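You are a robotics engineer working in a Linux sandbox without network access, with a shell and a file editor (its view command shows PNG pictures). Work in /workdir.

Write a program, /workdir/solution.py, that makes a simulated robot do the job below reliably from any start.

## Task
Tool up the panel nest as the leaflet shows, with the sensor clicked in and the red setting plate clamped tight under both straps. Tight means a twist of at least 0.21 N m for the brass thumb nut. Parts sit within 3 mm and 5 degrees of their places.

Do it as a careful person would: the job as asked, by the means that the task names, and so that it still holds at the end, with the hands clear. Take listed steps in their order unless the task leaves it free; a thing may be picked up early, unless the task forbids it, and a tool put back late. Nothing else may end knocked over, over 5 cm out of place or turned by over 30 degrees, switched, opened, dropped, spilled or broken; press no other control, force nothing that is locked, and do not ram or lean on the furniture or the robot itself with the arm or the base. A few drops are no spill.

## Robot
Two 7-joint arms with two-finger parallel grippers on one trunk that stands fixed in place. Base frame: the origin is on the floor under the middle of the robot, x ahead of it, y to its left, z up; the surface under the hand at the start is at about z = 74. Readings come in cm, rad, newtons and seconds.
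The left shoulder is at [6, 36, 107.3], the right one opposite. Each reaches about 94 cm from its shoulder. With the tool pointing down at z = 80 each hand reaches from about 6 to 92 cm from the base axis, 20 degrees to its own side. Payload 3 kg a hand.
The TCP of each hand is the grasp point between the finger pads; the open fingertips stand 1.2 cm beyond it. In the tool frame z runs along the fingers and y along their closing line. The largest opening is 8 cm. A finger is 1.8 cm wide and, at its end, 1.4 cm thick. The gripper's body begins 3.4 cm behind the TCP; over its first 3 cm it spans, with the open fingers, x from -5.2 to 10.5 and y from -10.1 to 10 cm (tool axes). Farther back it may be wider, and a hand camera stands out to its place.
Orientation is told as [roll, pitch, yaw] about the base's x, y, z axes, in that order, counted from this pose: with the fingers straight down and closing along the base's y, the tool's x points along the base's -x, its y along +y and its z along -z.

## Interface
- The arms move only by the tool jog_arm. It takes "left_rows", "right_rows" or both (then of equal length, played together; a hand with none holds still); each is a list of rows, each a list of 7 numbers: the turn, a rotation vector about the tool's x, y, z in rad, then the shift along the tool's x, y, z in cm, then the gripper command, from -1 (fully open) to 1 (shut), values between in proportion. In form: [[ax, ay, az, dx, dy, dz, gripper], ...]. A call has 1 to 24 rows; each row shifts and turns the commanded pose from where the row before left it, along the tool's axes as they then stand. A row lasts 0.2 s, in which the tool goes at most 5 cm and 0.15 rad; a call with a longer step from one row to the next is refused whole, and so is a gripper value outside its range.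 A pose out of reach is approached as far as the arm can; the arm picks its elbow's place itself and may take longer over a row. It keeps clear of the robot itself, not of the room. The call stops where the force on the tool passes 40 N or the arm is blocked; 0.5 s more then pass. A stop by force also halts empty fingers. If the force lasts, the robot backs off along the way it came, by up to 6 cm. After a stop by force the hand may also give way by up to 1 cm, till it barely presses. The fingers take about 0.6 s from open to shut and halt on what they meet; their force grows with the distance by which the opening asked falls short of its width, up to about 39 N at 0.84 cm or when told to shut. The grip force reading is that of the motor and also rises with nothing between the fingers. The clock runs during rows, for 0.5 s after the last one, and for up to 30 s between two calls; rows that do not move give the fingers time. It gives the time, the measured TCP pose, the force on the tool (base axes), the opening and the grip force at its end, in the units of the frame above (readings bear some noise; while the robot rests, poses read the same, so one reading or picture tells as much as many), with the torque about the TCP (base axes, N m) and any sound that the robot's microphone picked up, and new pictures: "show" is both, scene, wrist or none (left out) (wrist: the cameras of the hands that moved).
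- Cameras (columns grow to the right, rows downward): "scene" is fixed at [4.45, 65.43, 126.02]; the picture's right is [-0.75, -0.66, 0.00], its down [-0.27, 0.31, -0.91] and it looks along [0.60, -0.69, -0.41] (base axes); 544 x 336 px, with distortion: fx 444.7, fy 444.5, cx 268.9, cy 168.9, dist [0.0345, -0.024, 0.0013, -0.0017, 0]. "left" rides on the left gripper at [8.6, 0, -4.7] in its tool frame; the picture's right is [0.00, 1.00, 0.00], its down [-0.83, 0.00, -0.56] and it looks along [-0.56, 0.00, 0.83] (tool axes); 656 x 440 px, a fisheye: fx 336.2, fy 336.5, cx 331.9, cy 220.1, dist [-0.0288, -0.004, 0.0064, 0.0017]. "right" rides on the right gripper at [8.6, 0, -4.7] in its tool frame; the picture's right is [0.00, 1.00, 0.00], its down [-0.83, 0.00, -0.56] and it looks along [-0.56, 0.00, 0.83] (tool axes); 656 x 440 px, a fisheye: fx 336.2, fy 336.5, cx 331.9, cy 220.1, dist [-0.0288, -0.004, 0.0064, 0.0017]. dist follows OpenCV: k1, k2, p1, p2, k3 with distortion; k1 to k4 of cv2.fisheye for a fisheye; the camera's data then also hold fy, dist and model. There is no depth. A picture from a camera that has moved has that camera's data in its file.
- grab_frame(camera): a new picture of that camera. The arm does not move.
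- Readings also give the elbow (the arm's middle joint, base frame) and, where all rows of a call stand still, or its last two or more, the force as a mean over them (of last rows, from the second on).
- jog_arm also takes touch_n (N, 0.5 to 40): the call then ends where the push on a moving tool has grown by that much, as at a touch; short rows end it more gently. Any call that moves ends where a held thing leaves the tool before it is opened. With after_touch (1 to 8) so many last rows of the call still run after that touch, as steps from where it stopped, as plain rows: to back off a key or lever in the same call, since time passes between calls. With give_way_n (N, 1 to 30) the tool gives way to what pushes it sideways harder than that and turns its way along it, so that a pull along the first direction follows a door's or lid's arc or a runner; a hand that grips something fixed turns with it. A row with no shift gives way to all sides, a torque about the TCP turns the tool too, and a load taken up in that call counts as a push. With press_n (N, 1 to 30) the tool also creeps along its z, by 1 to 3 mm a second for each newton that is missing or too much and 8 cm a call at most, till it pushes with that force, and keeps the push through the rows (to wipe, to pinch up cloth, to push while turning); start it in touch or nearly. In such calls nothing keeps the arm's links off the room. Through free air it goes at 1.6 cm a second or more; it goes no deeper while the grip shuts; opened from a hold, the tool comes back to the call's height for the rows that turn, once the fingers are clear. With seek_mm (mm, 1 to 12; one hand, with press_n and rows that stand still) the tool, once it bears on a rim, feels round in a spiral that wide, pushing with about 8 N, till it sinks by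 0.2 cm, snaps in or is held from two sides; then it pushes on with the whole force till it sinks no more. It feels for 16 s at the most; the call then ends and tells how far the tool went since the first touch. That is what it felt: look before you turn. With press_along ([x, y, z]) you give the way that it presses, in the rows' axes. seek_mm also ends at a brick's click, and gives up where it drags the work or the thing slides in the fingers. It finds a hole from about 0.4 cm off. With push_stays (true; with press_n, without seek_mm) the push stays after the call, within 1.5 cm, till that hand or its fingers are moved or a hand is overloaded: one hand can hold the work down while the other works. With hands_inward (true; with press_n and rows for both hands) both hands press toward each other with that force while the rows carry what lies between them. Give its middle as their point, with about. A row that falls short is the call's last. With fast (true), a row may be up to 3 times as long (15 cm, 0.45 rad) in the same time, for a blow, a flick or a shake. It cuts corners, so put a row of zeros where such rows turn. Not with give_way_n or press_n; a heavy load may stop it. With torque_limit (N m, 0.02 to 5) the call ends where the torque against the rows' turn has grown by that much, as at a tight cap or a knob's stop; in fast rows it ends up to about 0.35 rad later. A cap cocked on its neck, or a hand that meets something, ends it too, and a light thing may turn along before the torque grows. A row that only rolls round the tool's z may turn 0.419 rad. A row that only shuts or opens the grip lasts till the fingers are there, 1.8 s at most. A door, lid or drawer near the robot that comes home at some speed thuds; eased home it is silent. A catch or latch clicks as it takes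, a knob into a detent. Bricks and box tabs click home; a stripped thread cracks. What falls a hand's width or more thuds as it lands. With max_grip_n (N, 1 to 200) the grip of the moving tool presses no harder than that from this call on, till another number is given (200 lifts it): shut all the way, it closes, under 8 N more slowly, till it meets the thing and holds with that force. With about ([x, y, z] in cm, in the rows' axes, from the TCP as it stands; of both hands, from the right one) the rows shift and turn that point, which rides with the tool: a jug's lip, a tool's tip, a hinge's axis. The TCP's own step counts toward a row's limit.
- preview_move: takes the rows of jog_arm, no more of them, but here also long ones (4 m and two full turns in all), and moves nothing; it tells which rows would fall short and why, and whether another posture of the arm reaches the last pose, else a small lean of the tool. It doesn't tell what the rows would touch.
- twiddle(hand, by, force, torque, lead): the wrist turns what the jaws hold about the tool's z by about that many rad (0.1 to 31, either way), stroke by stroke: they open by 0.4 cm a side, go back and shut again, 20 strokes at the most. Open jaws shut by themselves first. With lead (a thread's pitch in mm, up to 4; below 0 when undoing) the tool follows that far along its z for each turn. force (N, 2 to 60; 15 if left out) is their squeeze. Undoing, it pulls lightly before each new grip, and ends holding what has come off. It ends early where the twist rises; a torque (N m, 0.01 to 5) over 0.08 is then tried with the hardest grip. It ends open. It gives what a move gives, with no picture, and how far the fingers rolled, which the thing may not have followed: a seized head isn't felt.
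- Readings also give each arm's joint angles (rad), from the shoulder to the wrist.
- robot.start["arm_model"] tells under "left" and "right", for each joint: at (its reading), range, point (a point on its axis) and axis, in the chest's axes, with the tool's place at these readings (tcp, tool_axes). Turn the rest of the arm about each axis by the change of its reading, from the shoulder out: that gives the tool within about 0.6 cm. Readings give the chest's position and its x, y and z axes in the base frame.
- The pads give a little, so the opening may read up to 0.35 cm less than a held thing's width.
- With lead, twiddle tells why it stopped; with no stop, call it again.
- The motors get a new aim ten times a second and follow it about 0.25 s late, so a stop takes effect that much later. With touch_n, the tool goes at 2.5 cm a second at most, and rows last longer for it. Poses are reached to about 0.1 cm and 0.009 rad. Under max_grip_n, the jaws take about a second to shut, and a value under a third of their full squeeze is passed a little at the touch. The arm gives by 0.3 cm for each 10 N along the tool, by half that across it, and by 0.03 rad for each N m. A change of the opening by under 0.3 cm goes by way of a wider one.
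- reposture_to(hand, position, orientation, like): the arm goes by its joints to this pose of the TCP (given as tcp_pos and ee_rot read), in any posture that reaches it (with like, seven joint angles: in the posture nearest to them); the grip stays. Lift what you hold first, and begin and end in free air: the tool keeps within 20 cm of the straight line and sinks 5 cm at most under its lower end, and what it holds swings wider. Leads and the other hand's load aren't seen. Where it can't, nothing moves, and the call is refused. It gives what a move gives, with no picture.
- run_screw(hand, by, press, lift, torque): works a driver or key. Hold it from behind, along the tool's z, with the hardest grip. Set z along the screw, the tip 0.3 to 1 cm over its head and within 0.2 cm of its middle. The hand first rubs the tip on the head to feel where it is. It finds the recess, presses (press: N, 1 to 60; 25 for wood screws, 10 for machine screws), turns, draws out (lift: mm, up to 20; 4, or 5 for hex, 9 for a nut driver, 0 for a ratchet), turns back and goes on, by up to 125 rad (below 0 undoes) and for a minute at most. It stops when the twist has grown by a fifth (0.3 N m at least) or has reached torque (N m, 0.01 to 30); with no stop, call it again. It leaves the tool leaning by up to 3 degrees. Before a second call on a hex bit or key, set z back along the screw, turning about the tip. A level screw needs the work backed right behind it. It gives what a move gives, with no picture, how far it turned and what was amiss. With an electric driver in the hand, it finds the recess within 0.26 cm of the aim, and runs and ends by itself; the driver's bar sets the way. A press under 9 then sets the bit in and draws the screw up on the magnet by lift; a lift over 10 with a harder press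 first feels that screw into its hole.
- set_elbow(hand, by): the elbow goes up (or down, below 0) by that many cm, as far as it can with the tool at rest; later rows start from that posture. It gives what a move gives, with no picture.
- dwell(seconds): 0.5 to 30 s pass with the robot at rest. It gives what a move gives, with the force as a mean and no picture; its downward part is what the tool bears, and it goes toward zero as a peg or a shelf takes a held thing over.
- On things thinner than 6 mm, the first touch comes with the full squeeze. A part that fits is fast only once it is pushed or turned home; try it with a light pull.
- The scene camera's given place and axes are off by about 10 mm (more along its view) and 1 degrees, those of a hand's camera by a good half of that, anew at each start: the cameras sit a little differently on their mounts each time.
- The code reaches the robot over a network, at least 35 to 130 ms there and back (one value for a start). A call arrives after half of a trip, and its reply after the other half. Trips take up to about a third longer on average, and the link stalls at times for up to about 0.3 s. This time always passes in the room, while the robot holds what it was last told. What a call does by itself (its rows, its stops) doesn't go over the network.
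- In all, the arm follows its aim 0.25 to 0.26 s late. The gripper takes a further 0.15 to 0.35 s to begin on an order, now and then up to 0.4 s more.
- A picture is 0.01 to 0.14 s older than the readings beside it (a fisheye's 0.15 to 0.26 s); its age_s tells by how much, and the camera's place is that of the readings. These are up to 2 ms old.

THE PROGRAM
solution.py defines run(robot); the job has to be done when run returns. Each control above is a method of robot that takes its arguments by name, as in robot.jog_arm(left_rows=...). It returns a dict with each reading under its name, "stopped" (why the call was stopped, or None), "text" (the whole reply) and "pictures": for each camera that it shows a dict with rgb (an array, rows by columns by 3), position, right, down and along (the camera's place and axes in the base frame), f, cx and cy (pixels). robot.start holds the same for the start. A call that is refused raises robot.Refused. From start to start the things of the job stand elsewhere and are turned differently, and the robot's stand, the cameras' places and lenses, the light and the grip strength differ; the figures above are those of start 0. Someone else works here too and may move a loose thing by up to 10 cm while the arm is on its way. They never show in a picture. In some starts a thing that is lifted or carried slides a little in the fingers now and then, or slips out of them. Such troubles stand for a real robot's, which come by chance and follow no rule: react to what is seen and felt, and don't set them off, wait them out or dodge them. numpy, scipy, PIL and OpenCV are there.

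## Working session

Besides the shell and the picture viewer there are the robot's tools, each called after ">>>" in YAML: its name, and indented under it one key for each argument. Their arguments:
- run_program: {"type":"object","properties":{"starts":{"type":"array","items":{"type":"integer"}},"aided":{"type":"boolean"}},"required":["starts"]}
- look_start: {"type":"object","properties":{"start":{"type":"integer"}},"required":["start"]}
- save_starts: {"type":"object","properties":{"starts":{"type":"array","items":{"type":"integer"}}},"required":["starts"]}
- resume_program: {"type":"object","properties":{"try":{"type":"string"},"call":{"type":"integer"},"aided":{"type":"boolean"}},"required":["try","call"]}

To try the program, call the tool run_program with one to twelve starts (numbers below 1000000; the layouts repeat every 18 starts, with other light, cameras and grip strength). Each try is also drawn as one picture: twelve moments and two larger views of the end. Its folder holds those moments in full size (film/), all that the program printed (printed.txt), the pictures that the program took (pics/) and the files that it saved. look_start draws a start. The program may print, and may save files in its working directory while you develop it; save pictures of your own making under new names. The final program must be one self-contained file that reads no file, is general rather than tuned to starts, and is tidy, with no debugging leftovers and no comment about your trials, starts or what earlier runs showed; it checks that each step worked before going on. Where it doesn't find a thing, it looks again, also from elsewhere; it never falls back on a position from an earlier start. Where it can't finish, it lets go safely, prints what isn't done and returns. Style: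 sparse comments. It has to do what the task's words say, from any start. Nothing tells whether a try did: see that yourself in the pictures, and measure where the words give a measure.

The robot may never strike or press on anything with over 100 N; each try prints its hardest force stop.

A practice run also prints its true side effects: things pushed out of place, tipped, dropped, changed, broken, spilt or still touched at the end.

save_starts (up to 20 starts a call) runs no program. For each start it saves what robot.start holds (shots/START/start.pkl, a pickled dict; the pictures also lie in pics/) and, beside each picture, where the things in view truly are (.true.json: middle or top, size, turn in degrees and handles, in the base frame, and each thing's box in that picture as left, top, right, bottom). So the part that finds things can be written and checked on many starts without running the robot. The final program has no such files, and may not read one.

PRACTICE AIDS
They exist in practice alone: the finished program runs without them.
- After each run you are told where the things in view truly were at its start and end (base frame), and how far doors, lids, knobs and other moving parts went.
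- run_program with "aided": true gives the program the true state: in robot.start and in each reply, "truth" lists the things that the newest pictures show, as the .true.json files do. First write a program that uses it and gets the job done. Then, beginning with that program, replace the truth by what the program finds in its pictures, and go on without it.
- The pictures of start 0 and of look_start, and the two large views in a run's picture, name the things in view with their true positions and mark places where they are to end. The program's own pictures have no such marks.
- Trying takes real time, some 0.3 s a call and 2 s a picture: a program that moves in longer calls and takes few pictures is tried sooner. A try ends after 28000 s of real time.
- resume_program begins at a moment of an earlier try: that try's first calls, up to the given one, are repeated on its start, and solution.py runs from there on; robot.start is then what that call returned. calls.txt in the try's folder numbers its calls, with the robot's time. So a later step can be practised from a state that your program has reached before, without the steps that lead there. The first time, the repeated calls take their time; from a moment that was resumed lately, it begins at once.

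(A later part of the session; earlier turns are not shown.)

```bash
cd /workdir && wc -l src/*.py && cat src/a_geom.py src/b_parts.py src/c_cam.py
```

```text
  110 src/a_geom.py
  211 src/b_parts.py
  152 src/c_cam.py
  156 src/d_fit.py
  159 src/e_bench.py
  177 src/f_arm.py
   99 src/g_grip.py
  152 src/h_crew.py
  225 src/i_hands.py
  273 src/j_job.py
 1714 total
"""Tools up the panel nest: sensor, shoes, locators, setting plate, risers, straps, thumb nuts.

Lengths are in cm, angles in rad, poses are 4 x 4 matrices in the base frame.
"""
from contextlib import suppress
from dataclasses import dataclass, field
from functools import cached_property, lru_cache
from itertools import product

import cv2
import numpy as np
from scipy import ndimage
from scipy.optimize import least_squares
from scipy.spatial import ConvexHull
from scipy.spatial.transform import Rotation

PI = np.pi
X, Y, Z = np.eye(3)
DOWN = np.diag([-1.0, 1.0, -1.0])


class Trouble(Exception):
    """A step did not work out."""


class Lost(Trouble):
    """A part is not where it should be."""

    def __init__(self, message, where):
        super().__init__(message)
        self.where = where


class Defeat(Exception):
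    """A step keeps failing."""


# ---------------------------------------------------------------- geometry

def norm(v):
    return np.sqrt(np.einsum("...i,...i", v, v))


def cross(a, b):
    return a[..., [1, 2, 0]] * b[..., [2, 0, 1]] - a[..., [2, 0, 1]] * b[..., [1, 2, 0]]


def unit(v):
    v = np.asarray(v, float)
    return v / (norm(v)[..., None] + 1e-12)


def turn(vector):
    return cv2.Rodrigues(np.asarray(vector, float))[0]


def turn_of(R):
    return Rotation.from_matrix(R[:3, :3]).as_rotvec()


def angle(a, b):
    return np.arccos(np.clip(unit(a) @ unit(b), -1, 1))


def swing(a, b):
    """The shortest rotation vector that takes direction a to direction b."""
    axis = cross(a, b)
    if norm(axis) < 1e-7:
        axis = cross(a, X if abs(a[0]) < 0.9 else Y)
    return unit(axis) * angle(a, b)


def wrap(a):
    return (a + PI) % (2 * PI) - PI


def pose(R=None, p=(0, 0, 0)):
    T = np.eye(4)
    if R is not None:
        T[:3, :3] = R[:3, :3]
    T[:3, 3] = p
    return T


def inv(T):
    return pose(T[:3, :3].T, -T[:3, 3] @ T[:3, :3])


def apply(T, points):
    return np.asarray(points, float) @ T[:3, :3].T + T[:3, 3]


def shifted(T, by):
    return pose(T, T[:3, 3] + by)


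def turned(T, vector, about):
    R = turn(vector)
    return pose(R, about - R @ about) @ T


def heading(T):
    return np.arctan2(T[1, 0], T[0, 0])


def circle(radius, z, at=(0, 0), n=40):
    a = np.arange(n) * 2 * PI / n
    return np.c_[at[0] + radius * np.cos(a), at[1] + radius * np.sin(a), np.full(n, z)]


class Solid:
    """A convex body. `tinted` says that it shows the colour by which its part is found."""

    def __init__(self, corners, tinted=True):
        self.corners, self.tinted = np.asarray(corners, float), tinted
        self.hull = ConvexHull(self.corners)
        self.planes = np.unique(self.hull.equations.round(5), axis=0)
        self.middle = (self.corners.min(0) + self.corners.max(0)) / 2
        self.radius = norm(self.corners - self.middle).max()

    def distance(self, points):
        return (points @ self.planes[:, :3].T + self.planes[:, 3]).max(-1)

    def entry(self, eye, rays):
        """The multiple of each ray at which it enters the body; infinite where it passes by."""
        rate = rays @ self.planes[:, :3].T
        at = -(self.planes[:, :3] @ eye + self.planes[:, 3]) / np.where(abs(rate) < 1e-9, 1e-9, rate)
        enter = np.where(rate <= -1e-9, at, 0).max(-1)
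        return np.where(enter < np.where(rate > -1e-9, at, np.inf).min(-1), enter, np.inf)

    def edges(self, spacing):
        """Rows of: a point on an edge, the edge's direction, the normals of its two faces."""
        faces, normals = self.hull.simplices, self.hull.equations[:, :3]
        rows = []
        for i, neighbours in enumerate(self.hull.neighbors):
            for k, j in enumerate(neighbours):
                if i < j and normals[i] @ normals[j] < 0.9999:
                    a, b = self.corners[np.delete(faces[i], k)]
                    n = max(1, int(norm(b - a) / spacing))
                    rows += [(a + (b - a) * (m + 0.5) / n, unit(b - a), normals[i], normals[j]) for m in range(n)]
        return np.array(rows)

    def skin(self, spacing):
        """Points spread over the surface."""
        points = [self.corners]
        for a, b, c in self.corners[self.hull.simplices]:
            n = int(2 * max(norm(a - b), norm(b - c), norm(c - a)) / spacing) + 1
            points.append([a + ((b - a) * i + (c - a) * j) / n for i in range(n + 1) for j in range(n + 1 - i)])
        points = np.vstack(points)
        thinned = points[np.unique((points / spacing).round(), axis=0, return_index=True)[1]]
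        return np.vstack([thinned, self.edges(spacing)[:, 0]])


def box(xs, ys, zs, tinted=True):
    return Solid(list(product(xs, ys, zs)), tinted)


def rod(radius, z0, z1, at=(0, 0), bevel=0.0, tinted=True):
    rings = {(radius - bevel, z0), (radius, z0 + bevel), (radius, z1 - bevel), (radius - bevel, z1)}
    return Solid(np.vstack([circle(r, z, at, 36 if radius > 0.6 else 16) for r, z in sorted(rings)]), tinted)


TINTED, PLAIN, RIM = range(3)
FAINT, LIKELY, SURE = 0.32, 0.45, 0.62  # shares of a contour that the pictures confirm


@dataclass(eq=False)
class Kind:
    """A sort of thing. Its frame has z up and its origin on the face on which it is seated."""
    name: str
    colour: str
    solids: list
    rests: list = field(default_factory=lambda: [-Z])  # which way is down when it lies loose
    rims: list = field(default_factory=list)  # circles that show on its faces: radius, z, facing
    round: bool = False
    spacing: float = 0.15

    def __post_init__(self):
        edges = [solid.edges(self.spacing) for solid in self.solids]
        self.edges = np.vstack(edges)
        self.sorts = np.concatenate([np.full(len(e), TINTED if s.tinted else PLAIN)
                                     for e, s in zip(edges, self.solids)])
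        self.corners = np.vstack([solid.corners for solid in self.solids])
        self.low, self.high = self.corners.min(0), self.corners.max(0)
        self.middle = np.mean([solid.middle for solid in self.solids if solid.tinted], 0)
        self.radius = norm(self.corners - self.middle).max()

    @cached_property
    def skin(self):
        return np.vstack([solid.skin(min(1.0, 2.5 * self.spacing)) for solid in self.solids])

    @cached_property
    def slices(self):
        """Patches of the surface, small enough to stay convex in a fisheye picture."""
        patches = []
        for points in (solid.skin(0.8) for solid in self.solids):
            for cell in np.unique((points / 6).round(), axis=0):
                patches.append(points[abs(points - 6 * cell).max(1) < 4])
        return patches

    def distance(self, points):
        return np.min([solid.distance(points) for solid in self.solids], 0)

    def entry(self, eye, rays):
        return np.min([solid.entry(eye, rays) for solid in self.solids], 0)

    def outline(self, eye):
        """The contour seen from `eye`: its points, their outward directions and their sorts."""
        points, along, first, second = self.edges.transpose(1, 0, 2)
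        sight = points - eye
        grazed = ((first * sight).sum(1) < 0) != ((second * sight).sum(1) < 0)
        out = unit(cross(along[grazed], sight[grazed]))
        out *= np.sign((out * (first + second)[grazed]).sum(1))[:, None]
        points, sorts = points[grazed], self.sorts[grazed]
        for radius, z, facing in self.rims:
            if facing * unit(eye - z * Z)[2] > 0.3:
                points = np.vstack([points, circle(radius, z + 0.01 * facing, n=20)])
                out, sorts = np.vstack([out, circle(1, 0, n=20)]), np.r_[sorts, [RIM] * 20]
        shown = np.ones(len(points), bool)
        for solid in self.solids:
            entry = solid.entry(eye, points + 0.03 * out - eye)
            alike = sorts == (TINTED if solid.tinted else PLAIN)
            shown &= np.where(alike, np.isinf(entry), entry > 1)
        return points[shown], out[shown], sorts[shown]

    def resting(self, R, over, level):
        """Its pose with orientation R, its middle above `over` and its lowest point on `level`."""
        p = np.r_[over[:2] - (R @ self.middle)[:2], level - (self.corners @ R[2]).min()]
        return pose(R, p)


@dataclass(eq=False)
class Thing:
    kind: Kind
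    T: np.ndarray
    score: float = 1.0

    @cached_property
    def middle(self):
        return apply(self.T, self.kind.middle)

    @property
    def tilt(self):
        return angle(self.T[:3, 2], Z)

    @property
    def lowest(self):
        return apply(self.T, self.kind.corners)[:, 2].min()

    def gap(self, points, horizon=2.0):
        """The least distance from the points, counted up to the horizon."""
        near = apply(inv(self.T), points)
        near = near[((near > self.kind.low - horizon) & (near < self.kind.high + horizon)).all(-1)]
        return self.kind.distance(near).min() if len(near) else horizon

    def entry(self, eye, rays):
        return self.kind.entry(apply(inv(self.T), eye), rays @ self.T[:3, :3])

    def same_as(self, other):
        return self.kind is other.kind and norm(self.middle - other.middle) < self.kind.radius

    def fills(self, place):
        return self.score > FAINT and norm(self.middle - place.middle) < 0.27 and \
            self.twist_from(place.T) < (0.06 if self.kind is STRAP else 0.085)

    def twist_from(self, T):
        """The angle by which it is turned out of that pose, as far as one can tell."""
        return angle(T[:3, 2], self.T[:3, 2]) if self.kind.round else norm(turn_of(inv(T) @ self.T))


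def in_line(things, eye, point, radius=0.0):
    """Those of the things that may hide a ball round the point from the eye."""
    aside = norm(cross(np.reshape([thing.middle for thing in things], (-1, 3)) - eye, unit(point - eye)))
    return [thing for thing, distance in zip(things, aside) if distance < thing.kind.radius + radius]


# ---------------------------------------------------------------- the parts and the nest

LEG = np.array([(x, y, z) for x, z in ((0.02, 0.02), (1.18, 0.02), (1.18, 1.98), (0.37, 1.98), (0.02, 1.7))
                for y in (-1.78, 1.18)])
DOWELS = (0.6, -1.1), (-1.1, 0.6)

SENSOR = Kind("sensor", "yellow", [rod(0.8, 0, 1.0, bevel=0.06), rod(0.5, -1.0, 0, bevel=0.08, tinted=False)],
              [-Z, Z, X], [(0.44, 1.0, 1)], round=True)
SHOE = Kind("lifter shoe", "pale", [rod(0.85, 0, 1.2, bevel=0.08), rod(0.4, -1.1, 0, bevel=0.08, tinted=False)],
            [-Z, Z, X], [(0.8, 1.2, 1)], round=True)
LOCATOR = Kind("corner locator", "blue",
               [Solid(LEG), Solid(LEG[:, [1, 0, 2]])] + [rod(0.28, -1.0, 0, at, 0.08, False) for at in DOWELS],
               [unit([0.332, 0.332, -0.883]), X, Y, -X, -Y, unit([-1, -1, 0]), Z, -Z])
PLATE = Kind("setting plate", "red", [box((-4.5, 4.5), (-6, 6), (0, 0.8)), rod(0.6, 0.8, 1.6, tinted=False),
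                                      rod(1.26, 1.6, 3.22, bevel=0.2, tinted=False)], spacing=0.3)
RISER = Kind("clamp riser", "pale", [rod(0.98, 2.05, 2.1), rod(1.0, 0, 2.02, tinted=False)],
             [-Z, X], [(0.5, 2.1, 1), (0.5, 0, -1)], round=True)
STRAP = Kind("strap clamp", "orange", [box((-1.39, 4.59), (-1, 1), (0.02, 0.97))],
             [-Z, Y], [(0.46, 0.98, 1), (0.46, 0, -1)], spacing=0.2)
NUT = Kind("thumb nut", "yellow", [rod(1.4, 0.6, 1.8, bevel=0.1), rod(0.75, 0, 0.6)],
           [-Z, Z, X, unit([1, 0, -1])], [(0.45, 1.8, 1), (0.45, 0, -1)], round=True)
KINDS = SENSOR, SHOE, LOCATOR, PLATE, RISER, STRAP, NUT

NEST_HEIGHT, STUD_AT, STUD_TOP = 2.0, 9.5, 4.6
NEST_HOLES = np.array([(0, 0, 0)] + [(a * x, b * y, 0) for x, y in ((2.0, 3.4), (3.43, 6.62), (5.12, 4.93))
                                     for a, b in product((1, -1), repeat=2)])
NEST = Kind("nest", "dark", [box((-7.5, 7.5), (-12, 12), (-NEST_HEIGHT, 0))], spacing=2)
SCREW = Kind("screw", "pale", [rod(0.5, 0, 0.35)])
STUD = Kind("stud", "pale", [rod(0.4, 0, STUD_TOP)])
RACKS = Kind("racks", "pale", [box((-3.95, -1.05), (16.4, 40.5), (-NEST_HEIGHT, -0.5)),
                               box((3.6, 8.5), (15.8, 41.1), (-NEST_HEIGHT, -0.5))], spacing=2)
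LEAFLET = Kind("leaflet", "pale",
               [Solid([(x, y, z) for x, z in side for y in (-half, half)]) for half, side in
                ((21.6, ((-0.3, 0), (14.5, 27.2), (0.6, 0))), (21.6, ((0.6, 0), (13, 22.5), (20, 0))))], spacing=1)


def fingers(opening):
    """Both fingers in the tool's frame: pad, shank and root of each."""
    sections = (((0.87, 0, 1.45, 1.2), (0.87, 0, 1.5, -0.52)),
                ((0.9, 0.95, 1.5, -0.52), (1.05, 1.75, 2.65, -2.3)),
                ((1.05, 1.1, 2.65, -2.3), (1.05, 1.1, 2.65, -3.4)))
    return [Solid([(s * x, side * (opening / 2 + y), z) for x, inner, outer, z in section
                   for s in (-1, 1) for y in (inner, outer)]) for side in (-1, 1) for section in sections]


# ---------------------------------------------------------------- cameras

CAMERA_MOUNT = pose(np.array([[0, -0.8271, -0.562], [1, 0, 0], [0, -0.562, 0.8271]]), (8.6, 0, -4.7))


class View:
    """A picture of a hand's fisheye camera, with the hand's pose at that moment."""

    def __init__(self, arm, picture):
        self.arm, self.tool, self.opening = arm, arm.T, arm.opening
        self.rgb = np.ascontiguousarray(picture["rgb"], np.uint8)
        self.focal = np.array([picture["f"], picture.get("fy", picture["f"])])
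        self.middle = np.array([picture["cx"], picture["cy"]])
        self.lens = np.r_[np.asarray(picture["dist"], float)[3::-1], 1.0]
        self.fixtures, self.tints, self.tellings = [], {}, {}

    @property
    def T(self):
        return self.tool @ self.arm.mount

    @property
    def eye(self):
        return self.T[:3, 3]

    @cached_property
    def image(self):
        return balanced(self.rgb)

    @cached_property
    def free(self):
        """1 where neither the hand itself nor the lens's rim hides the room."""
        rows, columns = np.indices(self.rgb.shape[:2])
        mask = (np.hypot(columns - self.middle[0], rows - self.middle[1]) < 0.53 * self.rgb.shape[1]).astype(np.uint8)
        mask[[0, -1]] = mask[:, [0, -1]] = 0
        for solid in fingers(self.opening):
            self.blank(mask, apply(self.tool, solid.corners))
        return cv2.erode(mask, np.ones((5, 5))).astype(np.float32)

    def blank(self, mask, points):
        points = points[unit(points - self.eye) @ self.T[:3, 2] > 0.2]
        if len(points) > 2:
            cv2.fillConvexPoly(mask, cv2.convexHull(self.project(points).round().astype(np.int32)), 0)

    def tint(self, colour):
        if colour not in self.tints:
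            self.tints[colour] = tint_map(self.image, colour)
        return self.tints[colour]

    def telling(self, colour):
        """1 where that colour would mean a part, 0 where a fixture or the hand may show it."""
        pale = colour == "pale"
        if pale not in self.tellings:
            mask = np.ones(self.rgb.shape[:2], np.uint8)
            for fixture in self.fixtures:
                if fixture.kind is LEAFLET or pale and fixture.kind.colour == "pale":
                    for piece in fixture.kind.slices:
                        self.blank(mask, apply(fixture.T, piece))
            self.tellings[pale] = cv2.erode(mask, np.ones((5, 5))) * self.free
        return self.tellings[pale]

    def project(self, points):
        q = apply(inv(self.T), points)
        r = np.hypot(q[..., 0], q[..., 1]) + 1e-12
        t = np.minimum(np.arctan2(r, q[..., 2]), 1.6)
        return q[..., :2] * (t * np.polyval(self.lens, t * t) / r)[..., None] * self.focal + self.middle

    def rays(self, pixels):
        xy = (np.asarray(pixels, float) - self.middle) / self.focal
        t = d = norm(xy) + 1e-12
        for _ in range(6):
            t = d / np.polyval(self.lens, t * t)
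        local = np.concatenate([xy * (np.sin(t) / d)[..., None], np.cos(t)[..., None]], -1)
        return local @ self.T[:3, :3].T

    def on_level(self, pixels, z):
        rays = self.rays(pixels)
        return self.eye + rays * ((z - self.eye[2]) / np.minimum(rays[..., 2], -1e-3))[..., None]


def sample(image, pixels, method=cv2.INTER_LINEAR):
    pixels = np.asarray(pixels, np.float32)
    if pixels.ndim == 2:
        return sample(image, pixels[None], method)[0]
    return cv2.remap(image, pixels[..., 0], pixels[..., 1], method)


def peak_offset(before, top, after):
    return np.clip(0.5 * (before - after) / np.minimum(before - 2 * top + after, -1e-9), -1, 1)


def find_rings(view, middle, span, step):
    """Middles of the bright rings that lie on the level of `middle`, within `span` of it."""
    ticks = np.arange(-span, span, step)
    grid = np.stack([*np.meshgrid(ticks, ticks, indexing="ij"), np.zeros((len(ticks),) * 2)], -1) + middle
    grey = sample(view.rgb, view.project(grid), cv2.INTER_CUBIC).mean(-1).astype(np.float32)
    n = int(round(1.1 / step))
    r = np.hypot(*np.mgrid[-n:n + 1, -n:n + 1]) * step
    match = np.max([cv2.matchTemplate(grey, np.exp(-((r - r0) / 0.13) ** 2).astype(np.float32),
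                                      cv2.TM_CCOEFF_NORMED) for r0 in (0.45, 0.55, 0.67)], 0)
    contrast = (ndimage.maximum_filter(grey, 2 * n) - ndimage.uniform_filter(grey, 2 * n))[n:-n, n:-n]
    tops = (match == ndimage.maximum_filter(match, n)) & (match > 0.6) & (contrast > 15)
    i, j = np.nonzero(tops[1:-1, 1:-1])
    i, j = i + 1, j + 1
    rings = grid[i + n, j + n]
    rings[:, 0] += step * peak_offset(match[i - 1, j], match[i, j], match[i + 1, j])
    rings[:, 1] += step * peak_offset(match[i, j - 1], match[i, j], match[i, j + 1])
    return rings


def match_holes(rings, facing=0.0):
    """Pairs rings with the nest's holes: (hole numbers, their rings, the nest's pose), or None."""
    seen = rings[:, 0] + 1j * rings[:, 1]
    holes = NEST_HOLES[:, 0] + 1j * NEST_HOLES[:, 1]
    best = None
    for middle, other, hole in product(seen, seen, holes[1:5]):
        factor = (other - middle) / hole
        if abs(abs(factor) - 1) > 0.15 or abs(wrap(np.angle(factor) - facing)) > PI / 2:
            continue
        gaps = abs(middle + factor * holes[:, None] - seen)
        found = np.nonzero(gaps.min(1) < 0.35)[0]
        score = len(found) - gaps.min(1)[found].mean()
        if len(found) >= 9 and (best is None or score > best[0]):
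            T = pose(turn(Z * np.angle(factor)), (middle.real, middle.imag, rings[0, 2]))
            best = score, found, rings[gaps.argmin(1)[found]], T
    return best and best[1:]


def calibrate(views, arms, nest):
    """Fits the nest's pose and both cameras' mounts to the holes; gives the pose."""
    sightings = []
    for view in views:
        match = match_holes(find_rings(view, nest[:3, 3], 11, 0.06), heading(nest))
        if match:
            sightings.append((view, NEST_HOLES[match[0]], view.project(match[1])))
    if not sightings:
        raise Trouble("the nest's holes were not seen")

    def unpack(x):
        for arm, e in zip(arms, x[4:].reshape(-1, 6)):
            arm.mount = CAMERA_MOUNT @ pose(turn(e[3:] / 50), e[:3])
        return pose(turn(Z * x[3]), x[:3])

    def misses(x):
        T = unpack(x)
        return np.concatenate([(view.project(apply(T, holes)) - pixels).ravel()
                               for view, holes, pixels in sightings] + [0.1 * x[4:]])

    first = np.r_[nest[:3, 3], heading(nest), np.zeros(6 * len(arms))]
    fit = least_squares(misses, first, loss="soft_l1", f_scale=0.3)
    return unpack(fit.x)
```

```bash
cd /workdir && cat src/d_fit.py src/e_bench.py
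```

```text
# ---------------------------------------------------------------- finding things in pictures

LEVEL_MOVES = np.eye(6)[[0, 1, 5]]


def ramp(value, zero, one):
    return np.clip((value - zero) / (one - zero), 0, 1)


def balanced(rgb):
    """The picture with its colours scaled so that the bench mat always looks the same."""
    rgb = cv2.GaussianBlur(rgb.astype(np.float32), (0, 0), 0.6) + 1
    r, g, b = rgb[::4, ::4].reshape(-1, 3).T
    mat = (g > 1.18 * r) & (b > 1.1 * r) & (b < 1.3 * g) & (g > 40)
    seen = np.median(np.c_[r, g, b][mat], 0) if mat.sum() > 200 else np.array([85, 118, 118])
    return rgb * (np.array([0.72, 1, 1]) / seen).astype(np.float32)


def tint_map(image, colour):
    """How well each pixel shows the colour, from 0 to 1."""
    r, g, b = image.transpose(2, 0, 1)
    if colour == "blue":
        return ramp(b / g, 1.25, 1.6) * ramp(b - r, 0.12, 0.25)
    if colour == "pale":
        return ramp(r / g, 0.8, 0.9) * ramp(np.minimum(r, b), 0.62, 0.85) * ramp(abs(r / b - 1), 0.45, 0.3)
    warm = ramp(b / np.maximum(r, g), 0.7, 0.5) * ramp(np.maximum(r, g) - b, 0.08, 0.18)
    hue = (g - b) / np.maximum(r - b, 0.01)
    if colour == "red":
        return warm * ramp(hue, 0.25, 0.15)
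    if colour == "orange":
        return warm * ramp(hue, 0.2, 0.3) * ramp(hue, 0.66, 0.6)
    return warm * ramp(hue, 0.56, 0.62)


def contour(thing, view, others):
    """The unhidden contour of a thing in a view: points, outward steps, sorts, pixels, pixel normals."""
    points, out, sorts = thing.kind.outline(apply(inv(thing.T), view.eye))
    points, out = apply(thing.T, points), out @ thing.T[:3, :3].T
    pixels = view.project(points)
    shown = sample(view.free, pixels, cv2.INTER_NEAREST) > 0
    for other in in_line(others, view.eye, thing.middle, thing.kind.radius):
        shown &= other.entry(view.eye, points - view.eye) > 0.97
    points, out, sorts, pixels = points[shown], out[shown], sorts[shown], pixels[shown]
    along = np.where((sorts == RIM)[:, None], cross(out, thing.T[:3, 2]), unit(cross(out, points - view.eye)))
    normals = unit(view.project(points + 0.01 * along) - pixels)[:, ::-1] * (1, -1)
    normals *= np.sign((normals * (view.project(points + 0.01 * out) - pixels)).sum(1))[:, None]
    return points, sorts, pixels, normals


def seek_edges(thing, view, others, reach):
    """Looks across the contour, `reach` cm to either side, for the picture's edges.

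    Gives the contour's points, each one's pixel shift per cm of motion, the edge's offset in pixels,
    its strength, and how much the picture could tell there.
    """
    points, sorts, pixels, normals = contour(thing, view, others)
    if not len(points):
        return np.zeros((0, 3)), np.zeros((0, 3)), *np.zeros((3, 0))
    width = max(2.0, reach * view.focal[0] / norm(thing.middle - view.eye))
    steps = np.arange(-int(width) - 3, int(width) + 4.0)
    line = pixels[:, None] + normals[:, None] * steps[:, None]
    colour = thing.kind.colour
    rgb, tint, telling = sample(view.image, line), sample(view.tint(colour), line), sample(view.telling(colour), line)
    slope = norm(rgb[:, 3:-1] - rgb[:, 1:-3])
    fitting = np.where((sorts == TINTED)[:, None], tint[:, :-4] * (1 - tint[:, 4:] * (0.5 + 0.5 * telling[:, 4:])), 1)
    crest = (slope[:, 1:-1] >= slope[:, :-2]) & (slope[:, 1:-1] > slope[:, 2:])
    strength = (slope / (slope + 0.1) * np.minimum(1, 1.6 * fitting))[:, 1:-1] * crest * (slope[:, 1:-1] > 0.06)
    n, best = np.arange(len(points)), (strength * np.exp(-0.5 * (steps[3:-3] / width) ** 2)).argmax(1)
    offsets = steps[3:-3][best] + peak_offset(slope[n, best], slope[n, best + 1], slope[n, best + 2])
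    rates = ((view.project(points[:, None] + 0.01 * np.eye(3)) - pixels[:, None]) * normals[:, None]).sum(-1) / 0.01
    worth = np.choose(sorts, [0.3 + 0.7 * telling[:, len(steps) // 2 + 2], 0.5, 0.7])
    return points, rates, offsets, strength[n, best], worth


def refine(thing, views, others, reaches=(0.4, 0.3, 0.2, 0.15, 0.1, 0.1, 0.07), freedoms=None):
    """Moves the thing's model onto the edges in the views. `freedoms` are the allowed twists about its middle."""
    freedoms = np.eye(6) if freedoms is None else np.asarray(freedoms)
    thing = Thing(thing.kind, thing.T, 0.0)
    for reach in reaches:
        found = [seek_edges(thing, view, others, reach) for view in views]
        points, rates, offsets, strength, worth = map(np.concatenate, zip(*found))
        if (strength * worth).sum() < 5:
            return thing
        J = np.c_[rates, cross(points - thing.middle, rates)] @ freedoms.T
        scale = np.maximum(0.5, 0.3 * reach * norm(rates))
        step = np.zeros(len(freedoms))
        for loosening in (3, 1.5, 1):
            weights = strength ** 2 * worth / (1 + ((offsets - J @ step) / (loosening * scale)) ** 2)
            step = np.linalg.solve((J.T * weights) @ J + 40 * np.eye(len(step)), (J.T * weights) @ offsets)
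        twist = step @ freedoms
        thing = Thing(thing.kind, shifted(turned(thing.T, twist[3:], thing.middle), twist[:3]), 0.0)
    return Thing(thing.kind, thing.T, agreement(thing, views, others))


def agreement(thing, views, others):
    """The share of the thing's contour that the views confirm."""
    found = [seek_edges(thing, view, others, 0.07) for view in views]
    _, rates, offsets, strength, worth = map(np.concatenate, zip(*found))
    near = np.exp(-0.5 * (offsets / np.maximum(0.9, 0.05 * norm(rates))) ** 2)
    return (near * ramp(strength, 0.1, 0.55) * worth).sum() / (worth.sum() + 3)


def resting_poses(kind, over, level, leaning):
    slants = [turn(Z * a * PI / 4) @ turn(Y * b * PI / 6) @ Z for a in range(1 if kind.round else 8) for b in range(1, 6)]
    for down in slants if leaning else kind.rests:
        R = turn(swing(down, -Z))
        yaws = [0] if kind.round and abs(down[2]) > 0.99 else np.arange(24) * PI / 12
        for yaw in yaws:
            yield kind.resting(turn(Z * yaw) @ R, over, level)


def slide_to_colour(thing, views, others):
    """Slides the model on its level to where its contour best encloses its colour."""
    span = 0.35 * thing.kind.radius + 0.2
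    shifts = np.array([(x, y, 0) for x, y in product(np.linspace(-span, span, 9), repeat=2)])
    total, count = np.zeros(len(shifts)), 10
    for view in views:
        _, sorts, pixels, normals = contour(thing, view, others)
        if not (sorts == TINTED).any():
            continue
        gap = normals[sorts == TINTED] * max(1.5, 0.2 * span * view.focal[0] / norm(thing.middle - view.eye))
        pixels = pixels[sorts == TINTED] + (view.project(thing.middle + shifts) - view.project(thing.middle))[:, None]
        tint, telling = view.tint(thing.kind.colour), view.telling(thing.kind.colour)
        total += ((sample(tint, pixels - gap) - sample(tint, pixels + gap)) * sample(telling, pixels + gap)).sum(1)
        count += len(gap)
    return Thing(thing.kind, shifted(thing.T, shifts[total.argmax()]), total.max() / count)


def recognise(kinds, spot, level, views, others, leaning=False):
    """The part of one of the kinds, lying flat or leaning, that best explains what is seen at the spot."""
    fits = []
    for kind in kinds:
        guesses = sorted((slide_to_colour(Thing(kind, T), views[:3], others)
                          for T in resting_poses(kind, spot, level, leaning)), key=lambda guess: -guess.score)
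        kept = []
        for guess in guesses:
            if guess.score > max(0.12, 0.6 * guesses[0].score) and len(kept) < 7 and \
                    all(guess.twist_from(other.T) > 0.7 for other in kept):
                kept.append(guess)
        fits += [refine(guess, views, others, np.array([4, 3, 2, 1.5, 1, 1, 0.7]) * max(0.1, 0.03 * kind.radius))
                 for guess in kept]
    return max((settled(fit, level, views, others) for fit in fits), key=lambda fit: fit.score, default=None)


def settled(fit, level, views, others):
    """The fit laid exactly as such a part rests on the level, where the views allow that."""
    down = min(apply(pose(fit.T), fit.kind.rests), key=lambda d: d[2])
    if angle(down, -Z) < 0.25:
        flat = Thing(fit.kind, turned(fit.T, swing(down, -Z), fit.middle))
        flat = refine(flat, views, others, (0.15, 0.1, 0.07), np.eye(6)[[0, 1, 2, 5]])
        if flat.score > fit.score - 0.08 and abs(flat.lowest - level) < 0.3:
            laid = Thing(fit.kind, shifted(flat.T, Z * (level - flat.lowest)))
            return Thing(fit.kind, refine(laid, views, others, (0.2, 0.15), LEVEL_MOVES).T, flat.score)
    return Thing(fit.kind, fit.T, fit.score - 0.06 - 0.5 * max(0, level - 0.2 - fit.lowest))


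# ---------------------------------------------------------------- what is known of the bench

class Bench:
    """The fixtures, the parts that lie loose, those that are in their places, and the places to fill next."""

    def __init__(self, nest):
        self.nest, self.level = nest, nest[2, 3] - NEST_HEIGHT
        self.studs = [Thing(STUD, nest @ pose(p=side * STUD_AT * Y)) for side in (1, -1)]
        self.bases = [Thing(NEST, nest), Thing(RACKS, nest)]
        self.fixtures = self.bases + self.studs + [Thing(SCREW, nest @ pose(p=at))
                                                   for at in product((-6.5, 6.5), (-11, 11), (0,))]
        self.loose, self.placed, self.wanted = [], [], []
        self.due = list(KINDS)

    def things(self, but=()):
        return [thing for thing in self.fixtures + self.placed + self.loose if thing not in but]

    def gap(self, points, but=(), horizon=2.0):
        points = points.reshape(-1, 3)
        low, high = points.min(0) - horizon, points.max(0) + horizon
        near = [thing for thing in self.things(but)
                if norm(np.clip(thing.middle, low, high) - thing.middle) < thing.kind.radius]
        return min([horizon, points[:, 2].min() - self.level] + [thing.gap(points, horizon) for thing in near])

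    def ground(self, points):
        """The height of the broad surface under each point."""
        points = np.asarray(points, float)
        heights = np.full(points.shape[:-1], self.level)
        for base in self.bases + [thing for thing in self.placed + self.loose if thing.kind is PLATE]:
            local = apply(inv(base.T), points)[..., :2]
            for solid in (solid for solid in base.kind.solids if solid.tinted):
                over = ((local > solid.corners.min(0)[:2]) & (local < solid.corners.max(0)[:2])).all(-1)
                heights = np.where(over, apply(base.T, solid.corners)[:, 2].max(), heights)
        return heights

    def free_spot(self, side, radius):
        """A place on the mat with much room round it, within easy reach of the arm on that side."""
        spots = np.array(list(product(np.arange(44, 72, 3), side * np.arange(-6, 46, 3), [self.level + 0.5])))
        room = np.min([thing.kind.distance(apply(inv(thing.T), spots)) for thing in self.things()], 0) - radius
        return spots[np.argmax(np.minimum(room, 8) - 0.05 * norm(spots - (50, 20 * side, self.level)))]

    def find_leaflet(self, views):
        """Matches the lower border of the leaflet's face, somewhere behind the nest."""
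        border = [(y * Y, -X) for y in np.linspace(-20, 20, 9)]
        border += [(h * unit([14.5, 0, 26.5]) + side * 21 * Y, side * Y) for h in (1, 3, 5, 7) for side in (1, -1)]
        best = self.nest @ pose(p=(24, 0, -NEST_HEIGHT))
        for step, counts in ((1.2, (10, 20, 8)), (0.4, (4, 4, 4))):
            poses = np.array([best @ pose(turn(Z * yaw / 22), (x, y, 0))
                              for x, y, yaw in product(*(step * np.arange(-n, n + 1) for n in counts))])
            pairs = [(point - step * out, point + step * out) for point, out in border]
            points = np.einsum("nij,mkj->knmi", poses[:, :3, :3], pairs) + poses[:, None, :3, 3]
            votes = 0
            for view in views:
                inner, outer = view.project(points)
                seen = sample(view.free, inner) * sample(view.free, outer)
                votes = votes + ((sample(view.tint("pale"), inner) - sample(view.tint("pale"), outer)) * seen).sum(1)
            if votes.max() < 8:
                raise Trouble("the leaflet was not seen")
            best = poses[votes.argmax()]
        self.fixtures.append(Thing(LEAFLET, best))

    def sees(self, view, point, but=()):
        """Whether the point lies unhidden in the view."""
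        return sample(view.free, view.project(point[None]))[0] > 0.5 and all(
            thing.entry(view.eye, point - view.eye) > 0.98 for thing in in_line(self.things(but), view.eye, point))

    def best_views(self, views, point, but=()):
        near = sorted((view for view in views if self.sees(view, point, but)), key=lambda v: norm(v.eye - point))
        return [view for view in near[:4] if norm(view.eye - point) < 65]

    def spots(self, views, around, spans):
        """Places near `around` at which the views agree on a part's colour: (kinds, cells), the largest first."""
        step = 0.4
        xs, ys = (np.arange(c - span, c + span, step) for c, span in zip(around, spans))
        floor = np.stack([*np.meshgrid(xs, ys, indexing="ij"), np.zeros((len(xs), len(ys)))], -1)
        floor[..., 2] = self.ground(floor)
        grid = floor[:, :, None] + np.outer((0.6, 1.3, 2.05), Z)
        pixels = [view.project(grid).reshape(len(xs), -1, 2).astype(np.float32) for view in views]
        nearness = [ramp(norm(grid - view.eye), 75, 20) for view in views]
        for (view, near), base in product(zip(views, nearness), self.bases):
            beside = norm(grid - base.middle) < base.kind.radius + 4
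            near[beside] *= base.entry(view.eye, grid[beside] - view.eye) > 1
        nearness = [near.reshape(len(xs), -1) for near in nearness]
        found = []
        for colour in sorted({kind.colour for kind in self.due}):
            kinds = [kind for kind in self.due if kind.colour == colour]
            size = max(kind.radius for kind in kinds)
            weights = [sample(view.telling(colour), p) * near for view, p, near in zip(views, pixels, nearness)]
            votes = sum(sample(view.tint(colour), p) * w for view, p, w in zip(views, pixels, weights))
            filled = (votes > 0.66 * sum(weights)) & (sum(weights) > 0.75)
            labels, _ = ndimage.label(filled.reshape(grid.shape[:3]), np.ones((3, 3, 3)))
            for n, window in enumerate(ndimage.find_objects(labels), 1):
                cells = grid[window][labels[window] == n]
                if len(cells) >= 2 * size ** 2 and np.ptp(cells, axis=0).max() < 5 * size:
                    found.append((kinds, cells))
        return sorted(found, key=lambda spot: -len(spot[1]))

    def identify(self, kinds, spot, views):
        scene = spot, self.ground(spot), views, self.things()
        fit = recognise(kinds, *scene) if len(views) > 1 else None
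        if fit and FAINT < fit.score < SURE and norm(views[1].eye - spot) < 25:
            fit = max(fit, recognise([fit.kind], *scene, leaning=True) or fit, key=lambda fit: fit.score)
        if fit and fit.score > LIKELY and self.gap(apply(fit.T, np.outer((0.6, 1), fit.kind.middle))) > 0:
            return fit

    def at_place(self, place, views):
        """The part as it sits in or over that place, as far as the views show one."""
        kind, others = place.kind, [thing for thing in self.things() if not thing.same_as(place)]
        freedoms = [np.r_[Z, 0, 0, 0]] + [np.r_[cross(Z, place.middle - place.T[:3, 3]), Z]] * (kind is STRAP)
        fit = max((refine(place, views, others, (0.2, 0.15, 0.1, 0.07), moves) for moves in (freedoms, LEVEL_MOVES)),
                  key=lambda fit: fit.score - norm(fit.middle - place.middle))
        if fit.score < SURE:
            for height, yaw in product((0, 0.4, 0.8), np.arange(24 if kind is STRAP else 1) * PI / 12):
                guess = Thing(kind, place.T @ pose(turn(Z * yaw), Z * height))
                guess = refine(guess, views, others, freedoms=freedoms if len(views) < 2 or yaw else None)
                fit = guess if guess.score > fit.score + 0.15 else fit
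        return fit

    def check_place(self, place, views):
        """Notes whether the place is filled, or a part is stuck on its way there."""
        fit = self.at_place(place, views)
        if fit.score > LIKELY or fit.fills(place):
            self.loose = [thing for thing in self.loose if not thing.same_as(fit)]
            if fit.fills(place):
                self.wanted.remove(place)
                self.placed.append(place)
            elif len(views) > 1:
                self.loose.append(fit)

    def update(self, views, around, spans):
        """Brings the loose parts within the spans round a point up to date with the views."""
        for view in views:
            view.fixtures = self.fixtures
        for place in [place for place in self.wanted if (abs(place.middle - around)[:2] < spans).all()]:
            self.check_place(place, views)
        for thing in [thing for thing in self.loose if (abs(thing.middle - around)[:2] < spans).all()]:
            chosen = self.best_views(views, thing.middle, [thing])
            if len(chosen) >= 2:
                self.loose.remove(thing)
                fit = refine(thing, chosen, self.things())
                fit = settled(fit, self.ground(fit.middle), chosen, self.things())
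                if fit.score > max(SURE, thing.score - 0.1):
                    self.loose.append(fit)
        for kinds, cells in self.spots(views, around, spans):
            for _ in range(3):
                whole = len(cells)
                for thing in self.placed + self.loose:
                    cells = cells[thing.kind.distance(apply(inv(thing.T), cells)) > 0.45]
                if len(cells) < max(4, 0.15 * whole):
                    break
                spot = cells.mean(0)
                fit = self.identify(kinds, spot, self.best_views(views, spot))
                if fit:
                    self.loose.append(fit)
                else:
                    axis = np.linalg.svd(cells - spot, full_matrices=False)[2][0]
                    cells = cells[(cells - spot) @ axis > (0 if np.ptp((cells - spot) @ axis) > 3 else np.inf)]
```

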